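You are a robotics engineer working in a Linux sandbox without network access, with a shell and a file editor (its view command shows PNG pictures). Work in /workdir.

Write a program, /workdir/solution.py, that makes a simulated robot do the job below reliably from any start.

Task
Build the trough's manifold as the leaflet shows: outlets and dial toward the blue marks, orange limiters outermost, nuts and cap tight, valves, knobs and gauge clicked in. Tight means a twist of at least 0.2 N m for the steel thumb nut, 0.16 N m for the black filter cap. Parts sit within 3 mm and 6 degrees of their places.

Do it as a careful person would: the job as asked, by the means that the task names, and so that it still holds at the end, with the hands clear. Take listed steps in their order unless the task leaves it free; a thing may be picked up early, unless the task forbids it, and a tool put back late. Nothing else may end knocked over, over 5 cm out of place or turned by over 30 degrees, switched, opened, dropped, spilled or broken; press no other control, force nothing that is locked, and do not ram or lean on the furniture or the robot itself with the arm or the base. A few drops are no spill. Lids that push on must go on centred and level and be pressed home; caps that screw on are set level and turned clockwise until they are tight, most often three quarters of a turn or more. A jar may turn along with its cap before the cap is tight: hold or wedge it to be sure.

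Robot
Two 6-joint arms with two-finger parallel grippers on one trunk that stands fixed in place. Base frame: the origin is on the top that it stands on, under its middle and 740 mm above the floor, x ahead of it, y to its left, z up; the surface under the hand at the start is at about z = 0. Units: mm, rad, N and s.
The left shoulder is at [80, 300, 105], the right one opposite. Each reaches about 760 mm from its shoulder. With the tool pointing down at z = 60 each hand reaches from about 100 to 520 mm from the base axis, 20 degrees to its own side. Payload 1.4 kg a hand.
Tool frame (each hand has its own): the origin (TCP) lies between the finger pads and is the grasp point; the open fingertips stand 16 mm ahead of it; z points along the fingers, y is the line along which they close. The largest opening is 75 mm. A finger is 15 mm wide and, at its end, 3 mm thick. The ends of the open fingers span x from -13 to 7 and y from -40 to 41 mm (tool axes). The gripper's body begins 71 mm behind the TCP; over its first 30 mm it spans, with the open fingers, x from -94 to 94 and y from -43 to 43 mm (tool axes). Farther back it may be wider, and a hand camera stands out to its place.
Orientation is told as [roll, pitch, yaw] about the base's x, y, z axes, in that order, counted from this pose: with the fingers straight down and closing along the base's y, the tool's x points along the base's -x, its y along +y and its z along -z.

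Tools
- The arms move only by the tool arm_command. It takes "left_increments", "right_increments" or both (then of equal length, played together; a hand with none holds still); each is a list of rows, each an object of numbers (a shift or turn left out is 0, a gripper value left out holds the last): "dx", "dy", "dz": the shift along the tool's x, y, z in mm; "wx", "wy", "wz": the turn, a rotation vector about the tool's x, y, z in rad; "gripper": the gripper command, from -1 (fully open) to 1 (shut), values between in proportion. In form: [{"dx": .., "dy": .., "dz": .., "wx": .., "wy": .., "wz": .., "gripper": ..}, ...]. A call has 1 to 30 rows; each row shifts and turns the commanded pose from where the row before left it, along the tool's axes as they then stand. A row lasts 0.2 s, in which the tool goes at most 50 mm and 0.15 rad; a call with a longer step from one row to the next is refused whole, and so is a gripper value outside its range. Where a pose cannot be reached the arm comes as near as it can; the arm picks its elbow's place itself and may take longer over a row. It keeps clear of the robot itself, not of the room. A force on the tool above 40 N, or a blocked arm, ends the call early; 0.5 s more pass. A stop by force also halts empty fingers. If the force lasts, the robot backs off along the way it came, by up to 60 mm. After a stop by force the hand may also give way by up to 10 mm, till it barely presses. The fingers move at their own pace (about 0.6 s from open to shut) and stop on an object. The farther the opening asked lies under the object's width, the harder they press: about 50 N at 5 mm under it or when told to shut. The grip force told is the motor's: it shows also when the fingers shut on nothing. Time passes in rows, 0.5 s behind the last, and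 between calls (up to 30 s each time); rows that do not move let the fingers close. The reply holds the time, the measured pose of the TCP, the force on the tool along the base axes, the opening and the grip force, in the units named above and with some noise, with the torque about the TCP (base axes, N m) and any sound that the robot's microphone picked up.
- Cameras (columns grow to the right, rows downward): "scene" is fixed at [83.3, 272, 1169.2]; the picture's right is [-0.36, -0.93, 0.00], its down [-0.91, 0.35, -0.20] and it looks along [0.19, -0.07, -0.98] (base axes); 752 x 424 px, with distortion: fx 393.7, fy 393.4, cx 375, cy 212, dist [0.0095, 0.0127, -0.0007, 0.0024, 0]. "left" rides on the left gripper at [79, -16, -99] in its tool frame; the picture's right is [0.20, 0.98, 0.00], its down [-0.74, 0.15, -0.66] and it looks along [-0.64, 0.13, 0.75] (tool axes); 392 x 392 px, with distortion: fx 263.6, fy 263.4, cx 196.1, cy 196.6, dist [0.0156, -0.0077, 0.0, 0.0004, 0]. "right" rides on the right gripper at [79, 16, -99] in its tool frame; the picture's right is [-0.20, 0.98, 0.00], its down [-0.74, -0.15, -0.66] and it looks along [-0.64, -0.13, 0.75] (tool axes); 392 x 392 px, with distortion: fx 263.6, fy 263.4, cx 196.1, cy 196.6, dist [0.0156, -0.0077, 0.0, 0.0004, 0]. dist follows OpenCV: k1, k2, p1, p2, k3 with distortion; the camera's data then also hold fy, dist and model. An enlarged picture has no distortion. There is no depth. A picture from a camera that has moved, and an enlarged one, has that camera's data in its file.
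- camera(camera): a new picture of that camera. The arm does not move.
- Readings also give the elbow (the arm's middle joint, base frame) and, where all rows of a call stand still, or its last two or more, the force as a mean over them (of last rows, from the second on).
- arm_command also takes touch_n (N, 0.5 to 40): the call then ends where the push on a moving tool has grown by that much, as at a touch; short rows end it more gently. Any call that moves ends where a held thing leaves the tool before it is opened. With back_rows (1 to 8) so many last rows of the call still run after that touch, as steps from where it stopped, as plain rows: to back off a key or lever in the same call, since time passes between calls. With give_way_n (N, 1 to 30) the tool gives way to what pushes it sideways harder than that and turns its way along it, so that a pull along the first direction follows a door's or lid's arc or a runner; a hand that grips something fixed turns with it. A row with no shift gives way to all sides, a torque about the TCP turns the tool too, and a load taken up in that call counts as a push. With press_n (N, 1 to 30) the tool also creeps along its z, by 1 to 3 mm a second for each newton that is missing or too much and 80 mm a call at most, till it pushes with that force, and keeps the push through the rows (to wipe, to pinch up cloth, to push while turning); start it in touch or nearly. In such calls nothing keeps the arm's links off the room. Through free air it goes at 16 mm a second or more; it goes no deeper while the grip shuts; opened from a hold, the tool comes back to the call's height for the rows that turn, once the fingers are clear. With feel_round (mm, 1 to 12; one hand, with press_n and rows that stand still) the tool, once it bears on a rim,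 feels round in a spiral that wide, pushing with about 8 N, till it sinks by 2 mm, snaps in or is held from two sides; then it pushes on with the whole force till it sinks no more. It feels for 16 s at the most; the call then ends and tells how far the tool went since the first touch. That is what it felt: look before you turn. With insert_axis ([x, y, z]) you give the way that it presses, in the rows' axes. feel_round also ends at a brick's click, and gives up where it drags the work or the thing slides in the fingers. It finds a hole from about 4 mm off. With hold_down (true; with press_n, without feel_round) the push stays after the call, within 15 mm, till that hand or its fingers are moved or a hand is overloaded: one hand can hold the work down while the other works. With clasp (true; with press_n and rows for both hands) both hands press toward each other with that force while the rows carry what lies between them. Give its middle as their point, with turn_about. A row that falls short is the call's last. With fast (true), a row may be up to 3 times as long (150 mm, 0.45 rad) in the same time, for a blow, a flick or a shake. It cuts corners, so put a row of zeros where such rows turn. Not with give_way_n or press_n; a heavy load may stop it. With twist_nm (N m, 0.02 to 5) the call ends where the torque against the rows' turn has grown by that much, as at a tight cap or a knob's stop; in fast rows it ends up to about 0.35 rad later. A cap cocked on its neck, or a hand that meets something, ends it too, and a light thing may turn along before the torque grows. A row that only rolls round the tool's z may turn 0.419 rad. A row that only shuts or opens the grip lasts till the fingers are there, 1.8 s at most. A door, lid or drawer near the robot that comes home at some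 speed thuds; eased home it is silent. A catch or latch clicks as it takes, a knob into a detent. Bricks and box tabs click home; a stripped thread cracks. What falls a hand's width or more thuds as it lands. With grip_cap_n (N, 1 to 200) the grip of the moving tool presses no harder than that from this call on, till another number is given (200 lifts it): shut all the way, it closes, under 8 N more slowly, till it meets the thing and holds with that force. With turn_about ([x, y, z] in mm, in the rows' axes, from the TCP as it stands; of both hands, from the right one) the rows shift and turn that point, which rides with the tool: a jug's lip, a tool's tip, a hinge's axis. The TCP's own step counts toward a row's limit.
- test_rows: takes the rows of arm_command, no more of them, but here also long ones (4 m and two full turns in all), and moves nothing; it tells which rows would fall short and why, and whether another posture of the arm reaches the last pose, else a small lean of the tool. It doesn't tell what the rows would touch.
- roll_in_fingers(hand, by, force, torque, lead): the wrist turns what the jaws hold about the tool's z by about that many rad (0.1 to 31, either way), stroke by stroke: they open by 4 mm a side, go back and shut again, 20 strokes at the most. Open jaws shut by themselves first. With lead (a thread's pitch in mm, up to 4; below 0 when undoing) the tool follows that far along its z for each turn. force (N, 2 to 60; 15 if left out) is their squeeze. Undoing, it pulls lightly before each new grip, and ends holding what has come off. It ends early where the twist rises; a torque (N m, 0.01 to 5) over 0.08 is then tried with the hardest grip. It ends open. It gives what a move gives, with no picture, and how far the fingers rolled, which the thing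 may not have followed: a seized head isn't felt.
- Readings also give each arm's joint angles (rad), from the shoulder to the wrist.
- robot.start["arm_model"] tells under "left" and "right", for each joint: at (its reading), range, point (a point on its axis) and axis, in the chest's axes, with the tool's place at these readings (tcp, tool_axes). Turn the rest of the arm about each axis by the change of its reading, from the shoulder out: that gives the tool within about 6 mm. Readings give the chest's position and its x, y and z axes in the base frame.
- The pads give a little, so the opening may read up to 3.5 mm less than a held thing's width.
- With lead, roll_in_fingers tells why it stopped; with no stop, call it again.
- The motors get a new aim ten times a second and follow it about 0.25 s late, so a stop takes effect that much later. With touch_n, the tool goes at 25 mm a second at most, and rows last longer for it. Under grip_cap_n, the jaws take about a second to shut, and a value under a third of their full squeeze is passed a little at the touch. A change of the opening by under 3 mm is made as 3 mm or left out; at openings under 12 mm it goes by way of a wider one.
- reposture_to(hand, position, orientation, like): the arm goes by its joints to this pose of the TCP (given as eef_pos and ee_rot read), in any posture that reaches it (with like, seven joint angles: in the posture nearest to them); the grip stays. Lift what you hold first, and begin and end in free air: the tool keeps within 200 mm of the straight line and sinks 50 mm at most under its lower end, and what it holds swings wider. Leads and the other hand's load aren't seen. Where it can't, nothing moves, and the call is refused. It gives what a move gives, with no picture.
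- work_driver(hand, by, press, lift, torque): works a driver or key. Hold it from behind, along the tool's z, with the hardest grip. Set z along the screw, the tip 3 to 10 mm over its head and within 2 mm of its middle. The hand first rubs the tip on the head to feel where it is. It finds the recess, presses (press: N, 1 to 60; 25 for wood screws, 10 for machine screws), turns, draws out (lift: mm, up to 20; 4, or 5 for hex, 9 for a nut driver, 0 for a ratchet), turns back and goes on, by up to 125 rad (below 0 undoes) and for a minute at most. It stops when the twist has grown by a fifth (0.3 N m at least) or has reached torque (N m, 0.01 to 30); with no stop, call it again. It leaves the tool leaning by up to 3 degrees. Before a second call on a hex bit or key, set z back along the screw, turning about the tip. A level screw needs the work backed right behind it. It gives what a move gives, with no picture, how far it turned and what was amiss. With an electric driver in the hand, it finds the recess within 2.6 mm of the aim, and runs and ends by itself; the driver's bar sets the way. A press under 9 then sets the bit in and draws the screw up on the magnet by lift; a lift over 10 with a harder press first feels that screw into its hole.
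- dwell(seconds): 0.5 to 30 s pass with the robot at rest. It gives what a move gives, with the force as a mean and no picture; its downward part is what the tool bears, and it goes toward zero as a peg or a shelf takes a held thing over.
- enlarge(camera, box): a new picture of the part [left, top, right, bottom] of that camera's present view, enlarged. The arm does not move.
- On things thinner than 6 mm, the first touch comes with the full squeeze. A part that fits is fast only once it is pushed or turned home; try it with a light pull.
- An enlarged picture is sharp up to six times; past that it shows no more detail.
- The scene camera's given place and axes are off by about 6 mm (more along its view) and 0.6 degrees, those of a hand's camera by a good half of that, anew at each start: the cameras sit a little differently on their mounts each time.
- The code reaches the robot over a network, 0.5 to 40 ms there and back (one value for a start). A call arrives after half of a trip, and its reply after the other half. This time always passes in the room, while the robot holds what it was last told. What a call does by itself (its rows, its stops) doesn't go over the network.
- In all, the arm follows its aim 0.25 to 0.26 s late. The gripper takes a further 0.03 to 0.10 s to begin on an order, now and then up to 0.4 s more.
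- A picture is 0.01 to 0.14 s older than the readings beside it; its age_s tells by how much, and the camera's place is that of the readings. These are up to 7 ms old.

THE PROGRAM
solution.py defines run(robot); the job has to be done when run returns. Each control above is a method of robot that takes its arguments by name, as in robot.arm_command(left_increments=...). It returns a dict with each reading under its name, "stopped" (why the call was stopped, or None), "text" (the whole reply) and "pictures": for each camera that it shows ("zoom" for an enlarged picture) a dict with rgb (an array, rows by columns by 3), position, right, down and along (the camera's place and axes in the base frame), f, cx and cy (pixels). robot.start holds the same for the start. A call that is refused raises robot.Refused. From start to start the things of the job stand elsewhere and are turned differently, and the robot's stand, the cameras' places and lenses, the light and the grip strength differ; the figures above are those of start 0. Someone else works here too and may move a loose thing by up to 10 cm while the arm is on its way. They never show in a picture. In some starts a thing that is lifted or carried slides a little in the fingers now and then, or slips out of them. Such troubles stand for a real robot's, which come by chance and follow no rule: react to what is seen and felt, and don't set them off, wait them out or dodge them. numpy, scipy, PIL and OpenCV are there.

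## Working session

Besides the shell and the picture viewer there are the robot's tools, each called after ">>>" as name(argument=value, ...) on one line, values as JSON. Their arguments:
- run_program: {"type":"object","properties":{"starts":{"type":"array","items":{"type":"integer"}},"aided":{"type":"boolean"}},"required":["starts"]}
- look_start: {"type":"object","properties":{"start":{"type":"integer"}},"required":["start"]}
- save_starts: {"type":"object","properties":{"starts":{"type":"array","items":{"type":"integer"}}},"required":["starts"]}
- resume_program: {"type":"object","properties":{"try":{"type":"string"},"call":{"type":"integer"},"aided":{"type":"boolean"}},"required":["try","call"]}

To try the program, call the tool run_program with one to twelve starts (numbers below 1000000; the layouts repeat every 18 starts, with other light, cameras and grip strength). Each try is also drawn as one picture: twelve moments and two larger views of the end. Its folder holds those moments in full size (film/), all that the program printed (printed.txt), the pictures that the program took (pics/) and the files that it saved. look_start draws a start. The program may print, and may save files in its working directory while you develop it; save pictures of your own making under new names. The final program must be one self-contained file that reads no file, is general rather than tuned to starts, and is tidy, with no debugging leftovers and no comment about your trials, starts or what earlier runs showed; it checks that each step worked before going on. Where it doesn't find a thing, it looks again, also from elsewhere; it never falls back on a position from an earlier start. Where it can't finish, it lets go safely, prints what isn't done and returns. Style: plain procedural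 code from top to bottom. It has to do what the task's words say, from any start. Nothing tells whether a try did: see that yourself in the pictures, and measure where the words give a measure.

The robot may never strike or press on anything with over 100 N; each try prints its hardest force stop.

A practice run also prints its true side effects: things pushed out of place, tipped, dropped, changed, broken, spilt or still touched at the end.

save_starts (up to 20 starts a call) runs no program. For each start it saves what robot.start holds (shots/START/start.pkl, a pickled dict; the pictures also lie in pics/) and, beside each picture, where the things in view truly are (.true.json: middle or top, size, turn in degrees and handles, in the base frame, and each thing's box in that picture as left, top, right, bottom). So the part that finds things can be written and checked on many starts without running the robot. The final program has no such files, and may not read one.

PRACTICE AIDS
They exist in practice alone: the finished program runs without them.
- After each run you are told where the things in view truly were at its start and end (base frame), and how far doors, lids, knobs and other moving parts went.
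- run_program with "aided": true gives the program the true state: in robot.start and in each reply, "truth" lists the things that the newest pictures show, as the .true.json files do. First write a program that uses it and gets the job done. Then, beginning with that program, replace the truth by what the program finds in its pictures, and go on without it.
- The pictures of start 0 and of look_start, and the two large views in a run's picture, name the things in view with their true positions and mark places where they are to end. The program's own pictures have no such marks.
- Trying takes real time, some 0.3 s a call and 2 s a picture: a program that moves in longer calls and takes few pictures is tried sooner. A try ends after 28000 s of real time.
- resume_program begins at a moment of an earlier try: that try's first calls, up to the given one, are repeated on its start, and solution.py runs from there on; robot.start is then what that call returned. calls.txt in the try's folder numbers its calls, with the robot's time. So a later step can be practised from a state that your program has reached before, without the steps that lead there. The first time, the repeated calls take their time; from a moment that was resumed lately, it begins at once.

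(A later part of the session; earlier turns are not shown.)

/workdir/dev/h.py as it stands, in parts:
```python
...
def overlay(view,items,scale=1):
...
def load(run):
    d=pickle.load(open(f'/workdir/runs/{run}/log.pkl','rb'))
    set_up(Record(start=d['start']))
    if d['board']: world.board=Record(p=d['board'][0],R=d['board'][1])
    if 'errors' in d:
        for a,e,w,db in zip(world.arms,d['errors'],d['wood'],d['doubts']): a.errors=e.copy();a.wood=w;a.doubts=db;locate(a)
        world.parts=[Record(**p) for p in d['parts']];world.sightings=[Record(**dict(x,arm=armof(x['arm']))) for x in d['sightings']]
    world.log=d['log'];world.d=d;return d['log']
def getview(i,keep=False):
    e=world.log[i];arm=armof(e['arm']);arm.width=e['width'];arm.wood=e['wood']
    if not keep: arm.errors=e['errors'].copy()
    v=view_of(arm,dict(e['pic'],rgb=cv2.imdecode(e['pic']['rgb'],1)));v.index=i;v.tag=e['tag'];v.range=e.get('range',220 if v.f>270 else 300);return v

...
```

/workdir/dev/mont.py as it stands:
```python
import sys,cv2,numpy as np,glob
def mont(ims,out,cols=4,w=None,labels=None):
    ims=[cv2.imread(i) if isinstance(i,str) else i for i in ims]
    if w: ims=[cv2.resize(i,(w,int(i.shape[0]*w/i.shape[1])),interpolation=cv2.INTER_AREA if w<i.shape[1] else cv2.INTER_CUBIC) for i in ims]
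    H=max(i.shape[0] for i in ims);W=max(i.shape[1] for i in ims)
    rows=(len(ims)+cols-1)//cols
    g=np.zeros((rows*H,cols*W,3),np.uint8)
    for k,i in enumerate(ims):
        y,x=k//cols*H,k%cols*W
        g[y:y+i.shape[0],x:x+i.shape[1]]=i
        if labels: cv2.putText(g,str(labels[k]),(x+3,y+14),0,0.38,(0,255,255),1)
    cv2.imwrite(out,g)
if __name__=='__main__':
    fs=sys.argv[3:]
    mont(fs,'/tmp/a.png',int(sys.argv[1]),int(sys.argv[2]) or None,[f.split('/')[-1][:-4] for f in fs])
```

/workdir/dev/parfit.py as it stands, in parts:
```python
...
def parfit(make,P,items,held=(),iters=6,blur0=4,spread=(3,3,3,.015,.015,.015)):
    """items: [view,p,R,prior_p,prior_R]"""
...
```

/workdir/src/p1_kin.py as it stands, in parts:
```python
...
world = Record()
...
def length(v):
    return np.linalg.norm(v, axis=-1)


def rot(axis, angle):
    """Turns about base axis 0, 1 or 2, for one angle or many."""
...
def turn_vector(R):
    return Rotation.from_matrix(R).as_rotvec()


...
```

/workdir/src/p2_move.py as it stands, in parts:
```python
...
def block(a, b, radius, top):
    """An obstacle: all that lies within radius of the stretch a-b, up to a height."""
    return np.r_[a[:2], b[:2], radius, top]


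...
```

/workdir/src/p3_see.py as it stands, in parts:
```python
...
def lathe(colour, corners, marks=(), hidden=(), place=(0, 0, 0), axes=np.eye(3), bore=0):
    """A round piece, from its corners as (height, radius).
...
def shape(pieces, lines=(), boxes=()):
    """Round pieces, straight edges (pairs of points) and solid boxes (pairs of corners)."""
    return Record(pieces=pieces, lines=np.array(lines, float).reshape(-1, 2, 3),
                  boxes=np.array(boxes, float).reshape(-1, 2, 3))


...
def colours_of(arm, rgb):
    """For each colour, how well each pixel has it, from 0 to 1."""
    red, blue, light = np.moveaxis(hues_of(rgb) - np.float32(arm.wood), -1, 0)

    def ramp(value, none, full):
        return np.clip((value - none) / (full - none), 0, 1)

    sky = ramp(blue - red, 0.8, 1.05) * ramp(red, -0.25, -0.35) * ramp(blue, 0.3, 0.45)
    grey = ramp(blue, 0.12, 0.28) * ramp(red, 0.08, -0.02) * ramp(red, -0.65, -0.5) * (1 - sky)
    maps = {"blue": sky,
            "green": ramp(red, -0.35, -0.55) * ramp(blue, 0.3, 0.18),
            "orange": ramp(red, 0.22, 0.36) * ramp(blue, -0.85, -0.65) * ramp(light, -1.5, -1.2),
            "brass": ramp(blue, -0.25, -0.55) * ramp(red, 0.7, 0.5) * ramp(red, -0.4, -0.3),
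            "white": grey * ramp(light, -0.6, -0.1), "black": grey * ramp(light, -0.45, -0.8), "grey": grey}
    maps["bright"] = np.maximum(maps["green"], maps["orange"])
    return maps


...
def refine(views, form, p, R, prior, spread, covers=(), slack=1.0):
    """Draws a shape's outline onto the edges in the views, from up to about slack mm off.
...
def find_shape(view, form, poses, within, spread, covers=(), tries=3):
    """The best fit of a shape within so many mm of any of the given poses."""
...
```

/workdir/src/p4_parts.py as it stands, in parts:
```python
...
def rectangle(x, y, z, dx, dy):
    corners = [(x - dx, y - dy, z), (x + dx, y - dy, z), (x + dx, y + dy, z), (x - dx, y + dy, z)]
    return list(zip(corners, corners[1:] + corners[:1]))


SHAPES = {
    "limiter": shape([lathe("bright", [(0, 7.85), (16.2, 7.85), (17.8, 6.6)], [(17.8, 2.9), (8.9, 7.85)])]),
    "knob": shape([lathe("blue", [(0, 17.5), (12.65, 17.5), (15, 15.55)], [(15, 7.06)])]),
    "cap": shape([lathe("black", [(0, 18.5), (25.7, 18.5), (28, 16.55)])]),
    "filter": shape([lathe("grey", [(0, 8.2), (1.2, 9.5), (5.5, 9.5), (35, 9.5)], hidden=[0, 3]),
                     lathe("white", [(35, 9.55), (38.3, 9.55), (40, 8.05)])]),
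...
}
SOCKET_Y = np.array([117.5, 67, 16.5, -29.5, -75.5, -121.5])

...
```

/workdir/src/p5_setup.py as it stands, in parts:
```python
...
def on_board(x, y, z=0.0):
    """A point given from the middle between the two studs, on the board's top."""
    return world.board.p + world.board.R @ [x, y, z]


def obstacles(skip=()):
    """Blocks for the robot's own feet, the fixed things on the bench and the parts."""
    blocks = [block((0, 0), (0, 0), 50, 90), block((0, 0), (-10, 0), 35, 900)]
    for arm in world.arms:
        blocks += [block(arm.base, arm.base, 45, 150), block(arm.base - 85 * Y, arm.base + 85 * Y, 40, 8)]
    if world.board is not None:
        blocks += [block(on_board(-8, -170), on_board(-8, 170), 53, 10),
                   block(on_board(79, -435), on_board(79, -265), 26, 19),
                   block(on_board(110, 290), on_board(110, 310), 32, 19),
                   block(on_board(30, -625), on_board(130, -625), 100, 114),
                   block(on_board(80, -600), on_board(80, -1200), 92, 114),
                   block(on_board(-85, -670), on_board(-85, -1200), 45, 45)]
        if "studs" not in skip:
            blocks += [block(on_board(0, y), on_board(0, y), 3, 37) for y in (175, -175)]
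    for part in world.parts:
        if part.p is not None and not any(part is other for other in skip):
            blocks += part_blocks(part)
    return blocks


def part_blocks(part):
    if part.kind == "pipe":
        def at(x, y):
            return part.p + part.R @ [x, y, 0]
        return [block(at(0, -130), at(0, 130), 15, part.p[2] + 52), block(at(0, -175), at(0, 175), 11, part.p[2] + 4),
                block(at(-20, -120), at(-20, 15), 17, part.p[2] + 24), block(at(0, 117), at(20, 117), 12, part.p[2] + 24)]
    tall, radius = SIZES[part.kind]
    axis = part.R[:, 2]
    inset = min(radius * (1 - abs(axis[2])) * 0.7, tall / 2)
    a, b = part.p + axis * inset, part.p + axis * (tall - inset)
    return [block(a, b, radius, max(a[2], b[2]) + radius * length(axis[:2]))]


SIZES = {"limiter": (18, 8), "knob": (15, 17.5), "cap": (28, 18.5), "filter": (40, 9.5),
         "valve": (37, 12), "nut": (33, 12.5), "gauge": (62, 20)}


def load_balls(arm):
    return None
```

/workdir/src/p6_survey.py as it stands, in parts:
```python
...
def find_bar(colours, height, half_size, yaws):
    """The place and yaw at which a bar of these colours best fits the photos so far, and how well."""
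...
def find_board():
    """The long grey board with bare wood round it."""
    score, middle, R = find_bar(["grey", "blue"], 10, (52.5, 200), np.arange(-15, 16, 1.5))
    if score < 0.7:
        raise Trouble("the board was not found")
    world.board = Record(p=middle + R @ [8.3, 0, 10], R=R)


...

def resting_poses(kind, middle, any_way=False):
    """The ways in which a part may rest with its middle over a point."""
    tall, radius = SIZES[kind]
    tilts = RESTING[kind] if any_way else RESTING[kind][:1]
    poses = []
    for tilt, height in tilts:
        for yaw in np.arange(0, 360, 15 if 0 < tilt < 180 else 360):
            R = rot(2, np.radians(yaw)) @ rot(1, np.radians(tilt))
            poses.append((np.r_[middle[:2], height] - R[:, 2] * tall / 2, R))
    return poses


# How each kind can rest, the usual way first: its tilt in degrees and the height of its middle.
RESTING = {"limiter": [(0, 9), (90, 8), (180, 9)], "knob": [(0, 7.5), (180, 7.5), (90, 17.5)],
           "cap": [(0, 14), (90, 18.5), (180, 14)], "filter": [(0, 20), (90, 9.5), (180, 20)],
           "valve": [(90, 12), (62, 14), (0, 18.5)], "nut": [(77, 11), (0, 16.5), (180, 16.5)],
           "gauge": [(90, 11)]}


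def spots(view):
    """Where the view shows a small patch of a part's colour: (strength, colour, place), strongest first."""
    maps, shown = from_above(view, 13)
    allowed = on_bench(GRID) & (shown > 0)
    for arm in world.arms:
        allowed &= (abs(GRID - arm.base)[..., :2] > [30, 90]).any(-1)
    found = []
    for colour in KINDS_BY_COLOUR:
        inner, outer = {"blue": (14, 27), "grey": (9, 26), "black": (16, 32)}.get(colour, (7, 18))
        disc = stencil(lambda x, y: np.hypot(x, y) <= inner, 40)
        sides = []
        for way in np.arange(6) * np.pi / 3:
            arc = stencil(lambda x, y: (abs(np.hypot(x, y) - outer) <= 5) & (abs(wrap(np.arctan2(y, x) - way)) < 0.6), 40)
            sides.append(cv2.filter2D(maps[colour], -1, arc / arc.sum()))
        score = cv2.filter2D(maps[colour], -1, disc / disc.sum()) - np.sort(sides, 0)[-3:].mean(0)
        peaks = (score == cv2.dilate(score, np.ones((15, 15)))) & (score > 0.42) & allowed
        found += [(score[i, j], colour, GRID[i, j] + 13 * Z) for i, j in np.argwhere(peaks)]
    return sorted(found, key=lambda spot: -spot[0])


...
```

View /tmp/a.png

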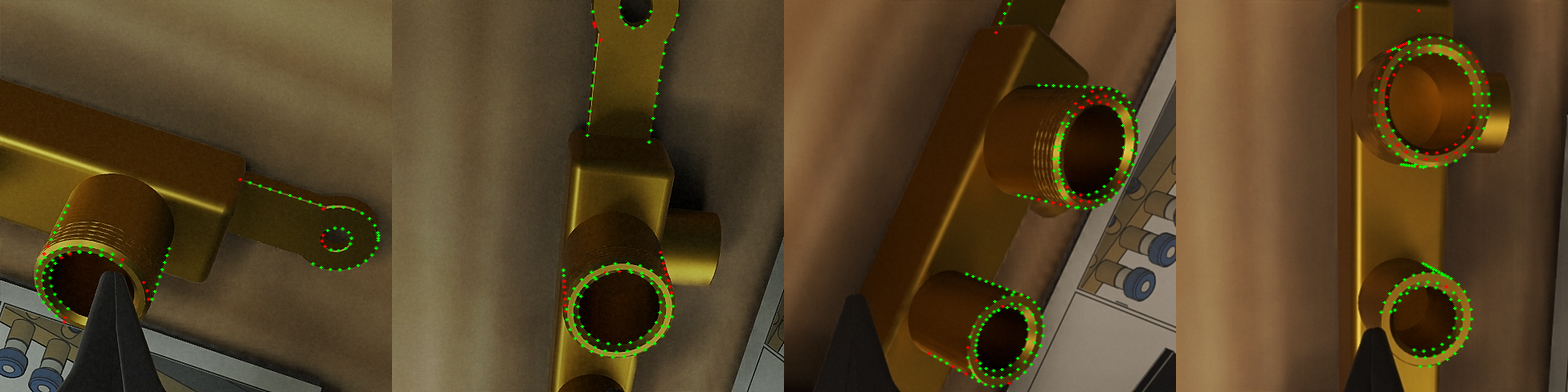

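View /tmp/b.png

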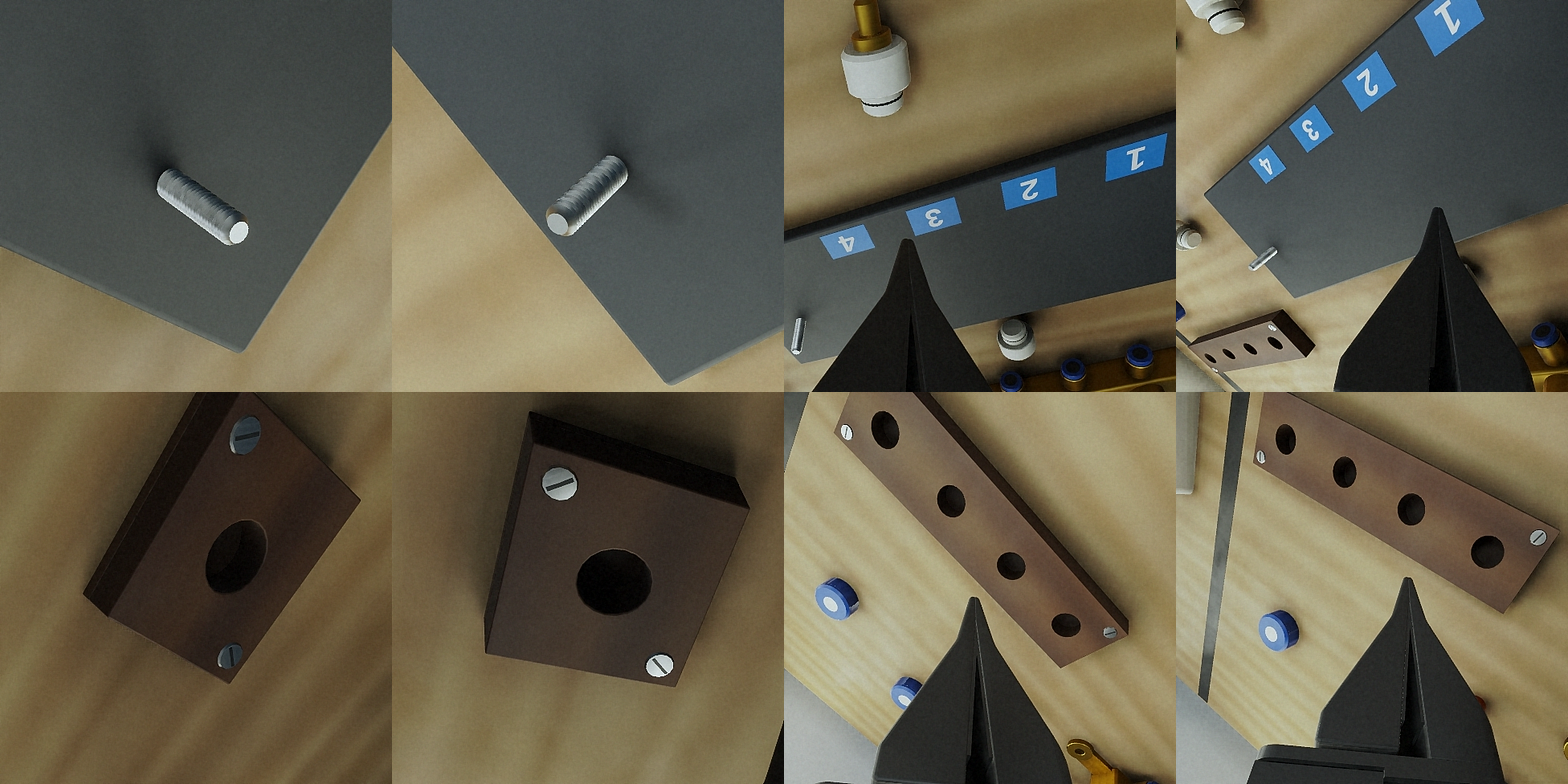

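```bash
cd /workdir && cat > /tmp/a.py <<'E'
exec(open('/workdir/dev/h.py').read());exec(open('/workdir/dev/parfit.py').read())
def mk_board(P):
    p=Record(**P)
    st=[lathe('grey',[(0,p.r),(p.top-p.ch,p.r),(p.top,p.rt)],hidden=[1],place=(0,y,0)) for y in (p.sy,-p.sy)]
    return shape(st,rectangle(p.cx,0,-0.5,p.hx,p.hy)+sum([rectangle(p.mx,p.my-46*k,0.2,p.mdx,p.mdy) for k in range(4)],[]))
def mk_h(n):
  def mk(P):
    p=Record(**P)
    return shape([lathe('dark',[(p.h-0.1,p.r),(p.h,p.r)],hidden=[0],place=(0,p.pitch*(k-(n-1)/2),0)) for k in range(n)]+[lathe('grey',[(p.h,p.sr),(p.h+.5,p.sr)],hidden=[0],place=(s*p.sx,s*p.sy,0)) for s in (1,-1)],rectangle(0,0,p.h,p.hx,p.hy)+rectangle(0,0,0,p.hx,p.hy),[[(-p.hx,-p.hy,0),(p.hx,p.hy,p.h)]])
  return mk
_c=colours_of
def colours_of(a,r): m=_c(a,r);m['dark']=m['black']*0;return m
PB=dict(r=3,top=26,ch=1.5,rt=2,sy=175,cx=-8.3,hx=52.3,hy=199.8,mx=-48.1,my=16.5,mdx=8,mdy=12)
H1=dict(h=15,r=8.75,pitch=0,sr=4,sx=17,sy=17,hx=25,hy=25);H4=dict(h=15,r=8.75,pitch=50,sr=4,sx=17,sy=92,hx=25,hy=100)
IB,I1,I4=[],[],[]
for s in (0,17,5):
    log=load(f'014_start{s}');b=world.board
    V=[getview(i,True) for i,e in enumerate(log) if e['tag'] and e['tag'][0] in('stud','marks','h1','h4')]
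    bv=[v for v in V if v.tag[0] in('stud','marks')]
    f=find_shape([v for v in bv if v.tag[0]=='marks'][0],mk_board(PB),[(b.p,b.R)],10,[5,5,2,.01,.01,.02])
    f=refine([v for v in bv if v.tag[2]=='photo'],mk_board(PB),f.p,f.R,(f.p,f.R),[5,5,2,.005,.005,.02],slack=4);print(s,f.p,turn_vector(f.R),f.share)
    for v in bv:
        g=find_shape(v,mk_board(PB),[(f.p,f.R)],4,[2,2,2,.005,.005,.005]);IB.append([v,g.p,g.R,f.p,f.R])
    for tag,mk,P,I,pos in (('h1',mk_h(1),H1,I1,(110,300)),('h4',mk_h(4),H4,I4,(79,-350))):
        p0=f.p+f.R@[*pos,-10];vs=[v for v in V if v.tag[0]==tag]
        gs=[find_shape(v,mk(P),[(p0,f.R)],12,[5,5,2,.005,.005,.01]) for v in vs];print('  ',tag,[((g.p-f.p)@f.R).round(1).tolist()+[round(float(g.share),2)] for g in gs])
        I+=[[v,g.p,g.R,g.p*[1,1,0]+[0,0,f.p[2]-10],f.R] for v,g in zip(vs,gs)]
parfit(mk_board,PB,IB,held=('ch',),spread=(1.5,1.5,1.5,.005,.005,.004))
parfit(mk_h(1),H1,I1,held=('pitch',),iters=9,spread=(3,3,1,.005,.005,.01));parfit(mk_h(4),H4,I4,iters=9,spread=(3,3,1,.005,.005,.01))
mont([overlay(x[0],[(mk(P),x[1],x[2])]) for mk,P,x in ((mk_board,PB,IB[5]),(mk_board,PB,IB[9]),(mk_h(1),H1,I1[3]),(mk_h(4),H4,I4[1]))],'/tmp/a.png',4)
E
time OMP_NUM_THREADS=1 python3 /tmp/a.py
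```

```text
0 [332.59 259.91  11.98] [ 0.    0.02 -0.01] 0.6407859379578162
   h1 [[107.5, 302.6, -8.0, 0.57], [107.7, 301.9, -8.2, 0.66], [108.9, 299.9, -12.9, 0.5], [108.7, 305.8, -12.9, 0.66]]
   h4 [[79.0, -349.8, -10.0, 0.93], [78.9, -349.8, -9.9, 0.95], [80.3, -346.2, -11.9, 0.89], [80.0, -346.2, -11.5, 0.92]]
17 [345.31 -35.55  11.08] [0.   0.   0.01] 0.8375069414514951
   h1 [[108.1, 300.6, -11.1, 0.5], [109.0, 302.9, -14.2, 0.59], [111.8, 299.5, -10.3, 0.52], [112.6, 301.3, -13.7, 0.6]]
   h4 [[78.9, -343.6, -8.8, 0.9], [78.8, -343.5, -8.6, 0.94], [80.5, -342.7, -10.2, 0.89], [80.5, -342.6, -10.1, 0.86]]
5 [333.16 257.17  11.55] [-0.    0.01 -0.01] 0.7348519986814507
   h1 [[108.2, 303.0, -6.8, 0.57], [107.2, 302.8, -5.8, 0.58], [109.3, 302.6, -7.6, 0.65], [109.1, 302.2, -7.3, 0.59]]
   h4 [[78.6, -345.3, -8.0, 0.84], [78.6, -345.2, -7.9, 0.88], [80.0, -344.1, -9.0, 0.89], [80.0, -344.2, -9.0, 0.93]]
share 0.89 r=3.01~0.02, top=23.50~0.12, rt=2.06~0.04, sy=175.62~0.24, cx=-8.21~0.11, hx=52.05~0.08, hy=200.13~0.25, mx=-48.54~0.14, my=15.87~0.26, mdx=8.21~0.05, mdy=12.18~0.06
share 0.63 h=15.38~0.12, r=8.38~0.06, sr=4.64~0.16, sx=19.00~0.17, sy=17.63~0.19, hx=24.80~0.06, hy=25.95~0.07
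share 0.91 h=15.67~0.21, r=8.44~0.07, pitch=49.60~0.13, sr=5.71~0.23, sx=18.87~0.32, sy=93.66~0.38, hx=24.69~0.08, hy=99.09~0.24
real	0m13.197s
user	0m12.670s
sys	0m0.539s
```

View /tmp/a.png

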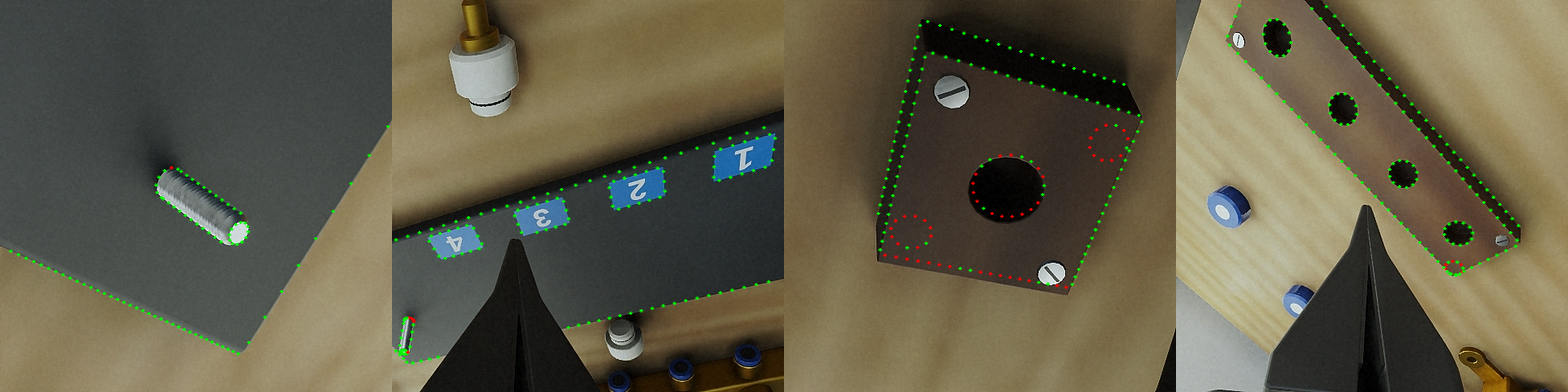

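```bash
cd /workdir && sed -i 's/place=(s\*p.sx,s\*p.sy,0)/place=(-s*p.sx,s*p.sy,0)/; s/H1=dict(h=15,r=8.75,pitch=0,sr=4,sx=17,sy=17,hx=25,hy=25)/H1=dict(h=16,r=8.5,pitch=0,sr=4,sx=17,sy=20,hx=25,hy=28)/; s/H4=dict(h=15,r=8.75/H4=dict(h=16,r=8.5/; s/top=26/top=24/; s/\[\*pos,-10\]/[*pos,-12]/; s/f.p\[2\]-10/f.p[2]-12/; s/(79,-350)/(79,-345)/; s/(110,300)/(109,303)/' /tmp/a.py && OMP_NUM_THREADS=1 python3 /tmp/a.py | tail -12
```

```text
0 [332.59 260.02  12.03] [ 0.    0.02 -0.01] 0.659204564612201
   h1 [[110.8, 303.7, -12.8, 0.73], [111.7, 303.9, -13.5, 0.78], [108.9, 302.6, -14.0, 0.78], [109.3, 301.3, -17.1, 0.75]]
   h4 [[79.1, -349.9, -11.1, 0.9], [79.1, -349.9, -11.1, 0.94], [80.1, -346.2, -12.7, 0.84], [79.9, -346.2, -12.4, 0.93]]
17 [345.31 -35.57  11.07] [0.   0.   0.01] 0.8469469715711638
   h1 [[108.2, 303.4, -12.3, 0.82], [109.8, 303.4, -17.0, 0.69], [112.3, 301.6, -12.6, 0.77], [113.5, 301.9, -16.6, 0.77]]
   h4 [[79.5, -343.6, -10.2, 0.91], [79.5, -343.6, -10.2, 0.94], [80.5, -342.5, -11.1, 0.85], [80.5, -342.4, -10.9, 0.81]]
5 [333.17 257.16  11.56] [-0.    0.01 -0.01] 0.748460043095372
   h1 [[111.0, 304.7, -10.8, 0.83], [111.0, 304.9, -10.4, 0.76], [109.8, 302.4, -11.6, 0.69], [109.9, 302.2, -13.2, 0.74]]
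   h4 [[79.0, -345.2, -9.2, 0.85], [79.1, -345.2, -9.2, 0.9], [79.9, -344.0, -9.8, 0.87], [80.0, -344.1, -10.1, 0.92]]
share 0.89 r=2.99~0.02, top=23.51~0.12, rt=2.05~0.04, sy=175.68~0.24, cx=-8.11~0.11, hx=52.08~0.08, hy=200.07~0.25, mx=-48.46~0.14, my=15.86~0.26, mdx=8.21~0.05, mdy=12.18~0.06
share 0.89 h=15.91~0.11, r=8.76~0.04, sr=3.64~0.05, sx=17.93~0.07, sy=20.44~0.07, hx=24.75~0.06, hy=27.09~0.06
share 0.94 h=15.96~0.21, r=8.51~0.07, pitch=50.07~0.13, sr=3.71~0.11, sx=18.19~0.17, sy=93.15~0.24, hx=24.91~0.08, hy=100.06~0.24
```

View /tmp/a.png

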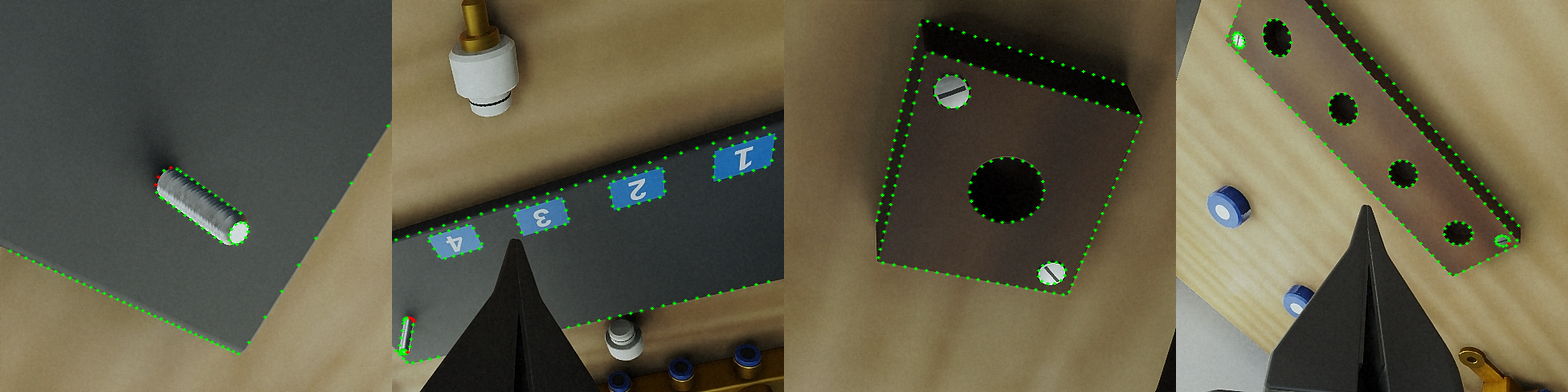

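```bash
cd /workdir
python3 - <<'E'
s=open('src/p4_parts.py').read()
s=s[:s.index('SOCKET_Y =')]+'''SIZES = {"limiter": (18, 8), "knob": (15, 17.5), "cap": (28, 18.5), "filter": (40, 9.5),
         "valve": (37, 12), "nut": (33, 12.5), "gauge": (62, 20), "pipe": (54, 0)}
FILTER_Y, GAUGE_Y, OUTLET_Y, LUG_Y = 118, 66.6, [16.5, -29.5, -75.5, -121.5], [175, -175]
RIM, BOARD_TOP, HOLDER_TOP = 54, 12, 16
# The holders for standing parts up: their middles on the board's axes, half lengths and holes.
HOLDERS = [((110, 303), 27.3, [0]), ((80, -345), 100, [-75, -25, 25, 75])]


def pipe_shape():
    pieces = [lathe("brass", [(26, 14.2), (53, 14.1)], [(53, 12.35), (51.4, 11)], [0], (0, FILTER_Y, 0), bore=12.3)]
    pieces += [lathe("brass", [(26, 12.3), (RIM, 12.3)], [(RIM, 9.9), (52.4, 8.5)], [0], (0, y, 0), bore=9.9)
               for y in [GAUGE_Y] + OUTLET_Y]
    pieces += [lathe("brass", [(0, 10.8), (4.3, 10.8)], [(4.3, 3.9)], [0], (0, y, 0)) for y in LUG_Y]
    for colour, corners in (("brass", [(13, 8.9), (30.2, 8.9)]), ("blue", [(30.2, 7.9), (34.9, 7.9)])):
        pieces += [lathe(colour, corners, [], [0], (0, y, 13), rot(1, -np.pi / 2)) for y in OUTLET_Y]
    straps = [((x, side * 143, 4.3), (x, side * 168, 4.3)) for x in (8.9, -8.9) for side in (1, -1)]
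    return shape(pieces, straps, [[(-13, -141, 0), (13, 141, 26)], [(-8, -170, 0), (8, 170, 5.5)]])


def board_shape():
    studs = [lathe("grey", [(0, 3), (22.3, 3), (23.8, 2.05)], [], [1], (0, y, 0)) for y in LUG_Y]
    marks = [line for y in OUTLET_Y for line in rectangle(-48.4, y - 0.4, 0.2, 8.2, 12.2)]
    return shape(studs, rectangle(-8.2, 0, -0.5, 52.1, 199.8) + marks)


def holder_shape(half, holes):
    top = HOLDER_TOP
    pieces = [lathe("hole", [(top - 0.1, 8.7), (top, 8.7)], [], [0], (0, y, 0)) for y in holes]
    pieces += [lathe("grey", [(top, 3.7), (top + 0.5, 3.7)], [], [0], (-18 * side, (half - 6.9) * side, 0))
               for side in (1, -1)]
    return shape(pieces, rectangle(0, 0, top, 24.9, half) + rectangle(0, 0, 0, 24.9, half),
                 [[(-24.9, -half, 0), (24.9, half, top)]])


SHAPES.update(pipe=pipe_shape(), board=board_shape())
'''
open('src/p4_parts.py','w').write(s)

s=open('src/p3_see.py').read()
s=s.replace('''    maps["bright"] = np.maximum(maps["green"], maps["orange"])
''','''    maps.update(bright=np.maximum(maps["green"], maps["orange"]), hole=ramp(light, -1.2, -1.8))
''')
open('src/p3_see.py','w').write(s)

s=open('src/p5_setup.py').read()
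a=s.index('def obstacles(')
s=s[:a]+'''def obstacles(skip=()):
    """Blocks for the robot's own feet, the fixed things on the bench and the parts."""
    blocks = [block((0, 0), (0, 0), 50, 90), block((0, 0), (-10, 0), 35, 900)]
    for arm in world.arms:
        blocks += [block(arm.base, arm.base, 45, 150), block(arm.base - 85 * Y, arm.base + 85 * Y, 40, 8)]
    if world.board is not None:
        blocks += slab(-8, 0, 52.5, 200, BOARD_TOP)
        for (x, y), half, _ in HOLDERS:
            blocks += slab(x, y, 25, half, HOLDER_TOP)
        blocks += [block(on_board(0, y), on_board(0, y), 3, BOARD_TOP + 24) for y in LUG_Y]
        blocks += [block(on_board(30, -625), on_board(130, -625), 100, 114),
                   block(on_board(80, -600), on_board(80, -1200), 92, 114),
                   block(on_board(-85, -670), on_board(-85, -1200), 45, 45)]
    for part in world.parts:
        if part.p is not None and not any(part is other for other in skip):
            blocks += part_blocks(part)
    return blocks


def slab(x, y, half_x, half_y, top):
    """Blocks for a flat box that lies square to the board."""
    radius = 0.3 * half_x
    blocks = [block(on_board(x, y - half_y + half_x), on_board(x, y + half_y - half_x), half_x, top)]
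    return blocks + [block(on_board(x + side, y - half_y + radius), on_board(x + side, y + half_y - radius), radius, top)
                     for side in (half_x - radius, radius - half_x)]


def part_blocks(part):
    if part.kind == "pipe":
        stretches = [((0, y), (0, y), 12.5, RIM) for y in [GAUGE_Y] + OUTLET_Y]
        stretches += [((0, FILTER_Y), (0, FILTER_Y), 15, RIM), ((0, FILTER_Y), (20, FILTER_Y), 12, 24),
                      ((0, -132), (0, 132), 14, 26), ((0, -175), (0, 175), 11, 4), ((-20, -118), (-20, 13), 16, 22)]
        return [block(part.p + part.R[:, :2] @ a, part.p + part.R[:, :2] @ b, radius, part.p[2] + top)
                for a, b, radius, top in stretches]
    tall, radius = SIZES[part.kind]
    axis = part.R[:, 2]
    inset = min(radius * (1 - abs(axis[2])) * 0.8, tall / 2)
    a, b = part.p + axis * inset, part.p + axis * (tall - inset)
    return [block(a, b, radius, max(a[2], b[2]) + min(radius, 12.5) * length(axis[:2]))]


def part_balls(kind):
    """Balls round a part, in its own axes."""
    if kind == "pipe":
        return np.array([[0, y, z, 20] for y in range(-170, 171, 34) for z in (16, 38) if z < 20 or abs(y) < 140]
                        + [[-24, y, 13, 13] for y in OUTLET_Y], float)
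    tall, radius = SIZES[kind]
    return np.array([[0, 0, z, radius] for z in (min(radius, tall / 2), max(tall - radius, tall / 2))], float)


def load_balls(arm):
    """Balls round what a hand holds, in the tool's axes."""
    if arm.held is not None:
        balls = part_balls(arm.held.part.kind)
        return np.c_[arm.held.p + balls[:, :3] @ arm.held.R.T, balls[:, 3]]
'''
open('src/p5_setup.py','w').write(s)

s=open('src/p6_survey.py').read()
s=s.replace('find_bar(["grey", "blue"], 10,','find_bar(["grey", "blue"], BOARD_TOP,').replace("middle + R @ [8.3, 0, 10]","middle + R @ [8.2, 0, BOARD_TOP]")
a=s.index('def resting_poses');b=s.index('def spots(')
s=s[:a]+'''def resting_poses(kind, middle, any_way=False):
    """The ways in which a part may rest with its middle over a point."""
    poses = []
    for tilt, height in RESTING[kind][:None if any_way else 3 if kind == "valve" else 1]:
        for yaw in np.arange(0, 360, 15 if 0 < tilt < 180 else 360):
            R = rot(2, np.radians(yaw)) @ rot(1, np.radians(tilt))
            poses.append((np.r_[middle[:2], height] - R[:, 2] * SIZES[kind][0] / 2, R))
    return poses


# How each kind can rest, the usual way first: its tilt in degrees and the height of its middle.
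RESTING = {"limiter": [(0, 9), (90, 8), (180, 9)], "knob": [(0, 7.5), (180, 7.5), (90, 17.5)],
           "cap": [(0, 14), (90, 18.5), (180, 14)], "filter": [(0, 20), (90, 9.5), (180, 20)],
           "valve": [(90, 12), (76, 14), (62, 15), (108, 13), (0, 18.5)],
           "nut": [(77, 11), (90, 12.5), (0, 16.5), (180, 16.5)], "gauge": [(90, 11)]}


'''+s[b:]
open('src/p6_survey.py','w').write(s)
E
sed -n '/^def survey/,/^def look_at/p' src/p6_survey.py | head -0
```

```text
(no output)
```

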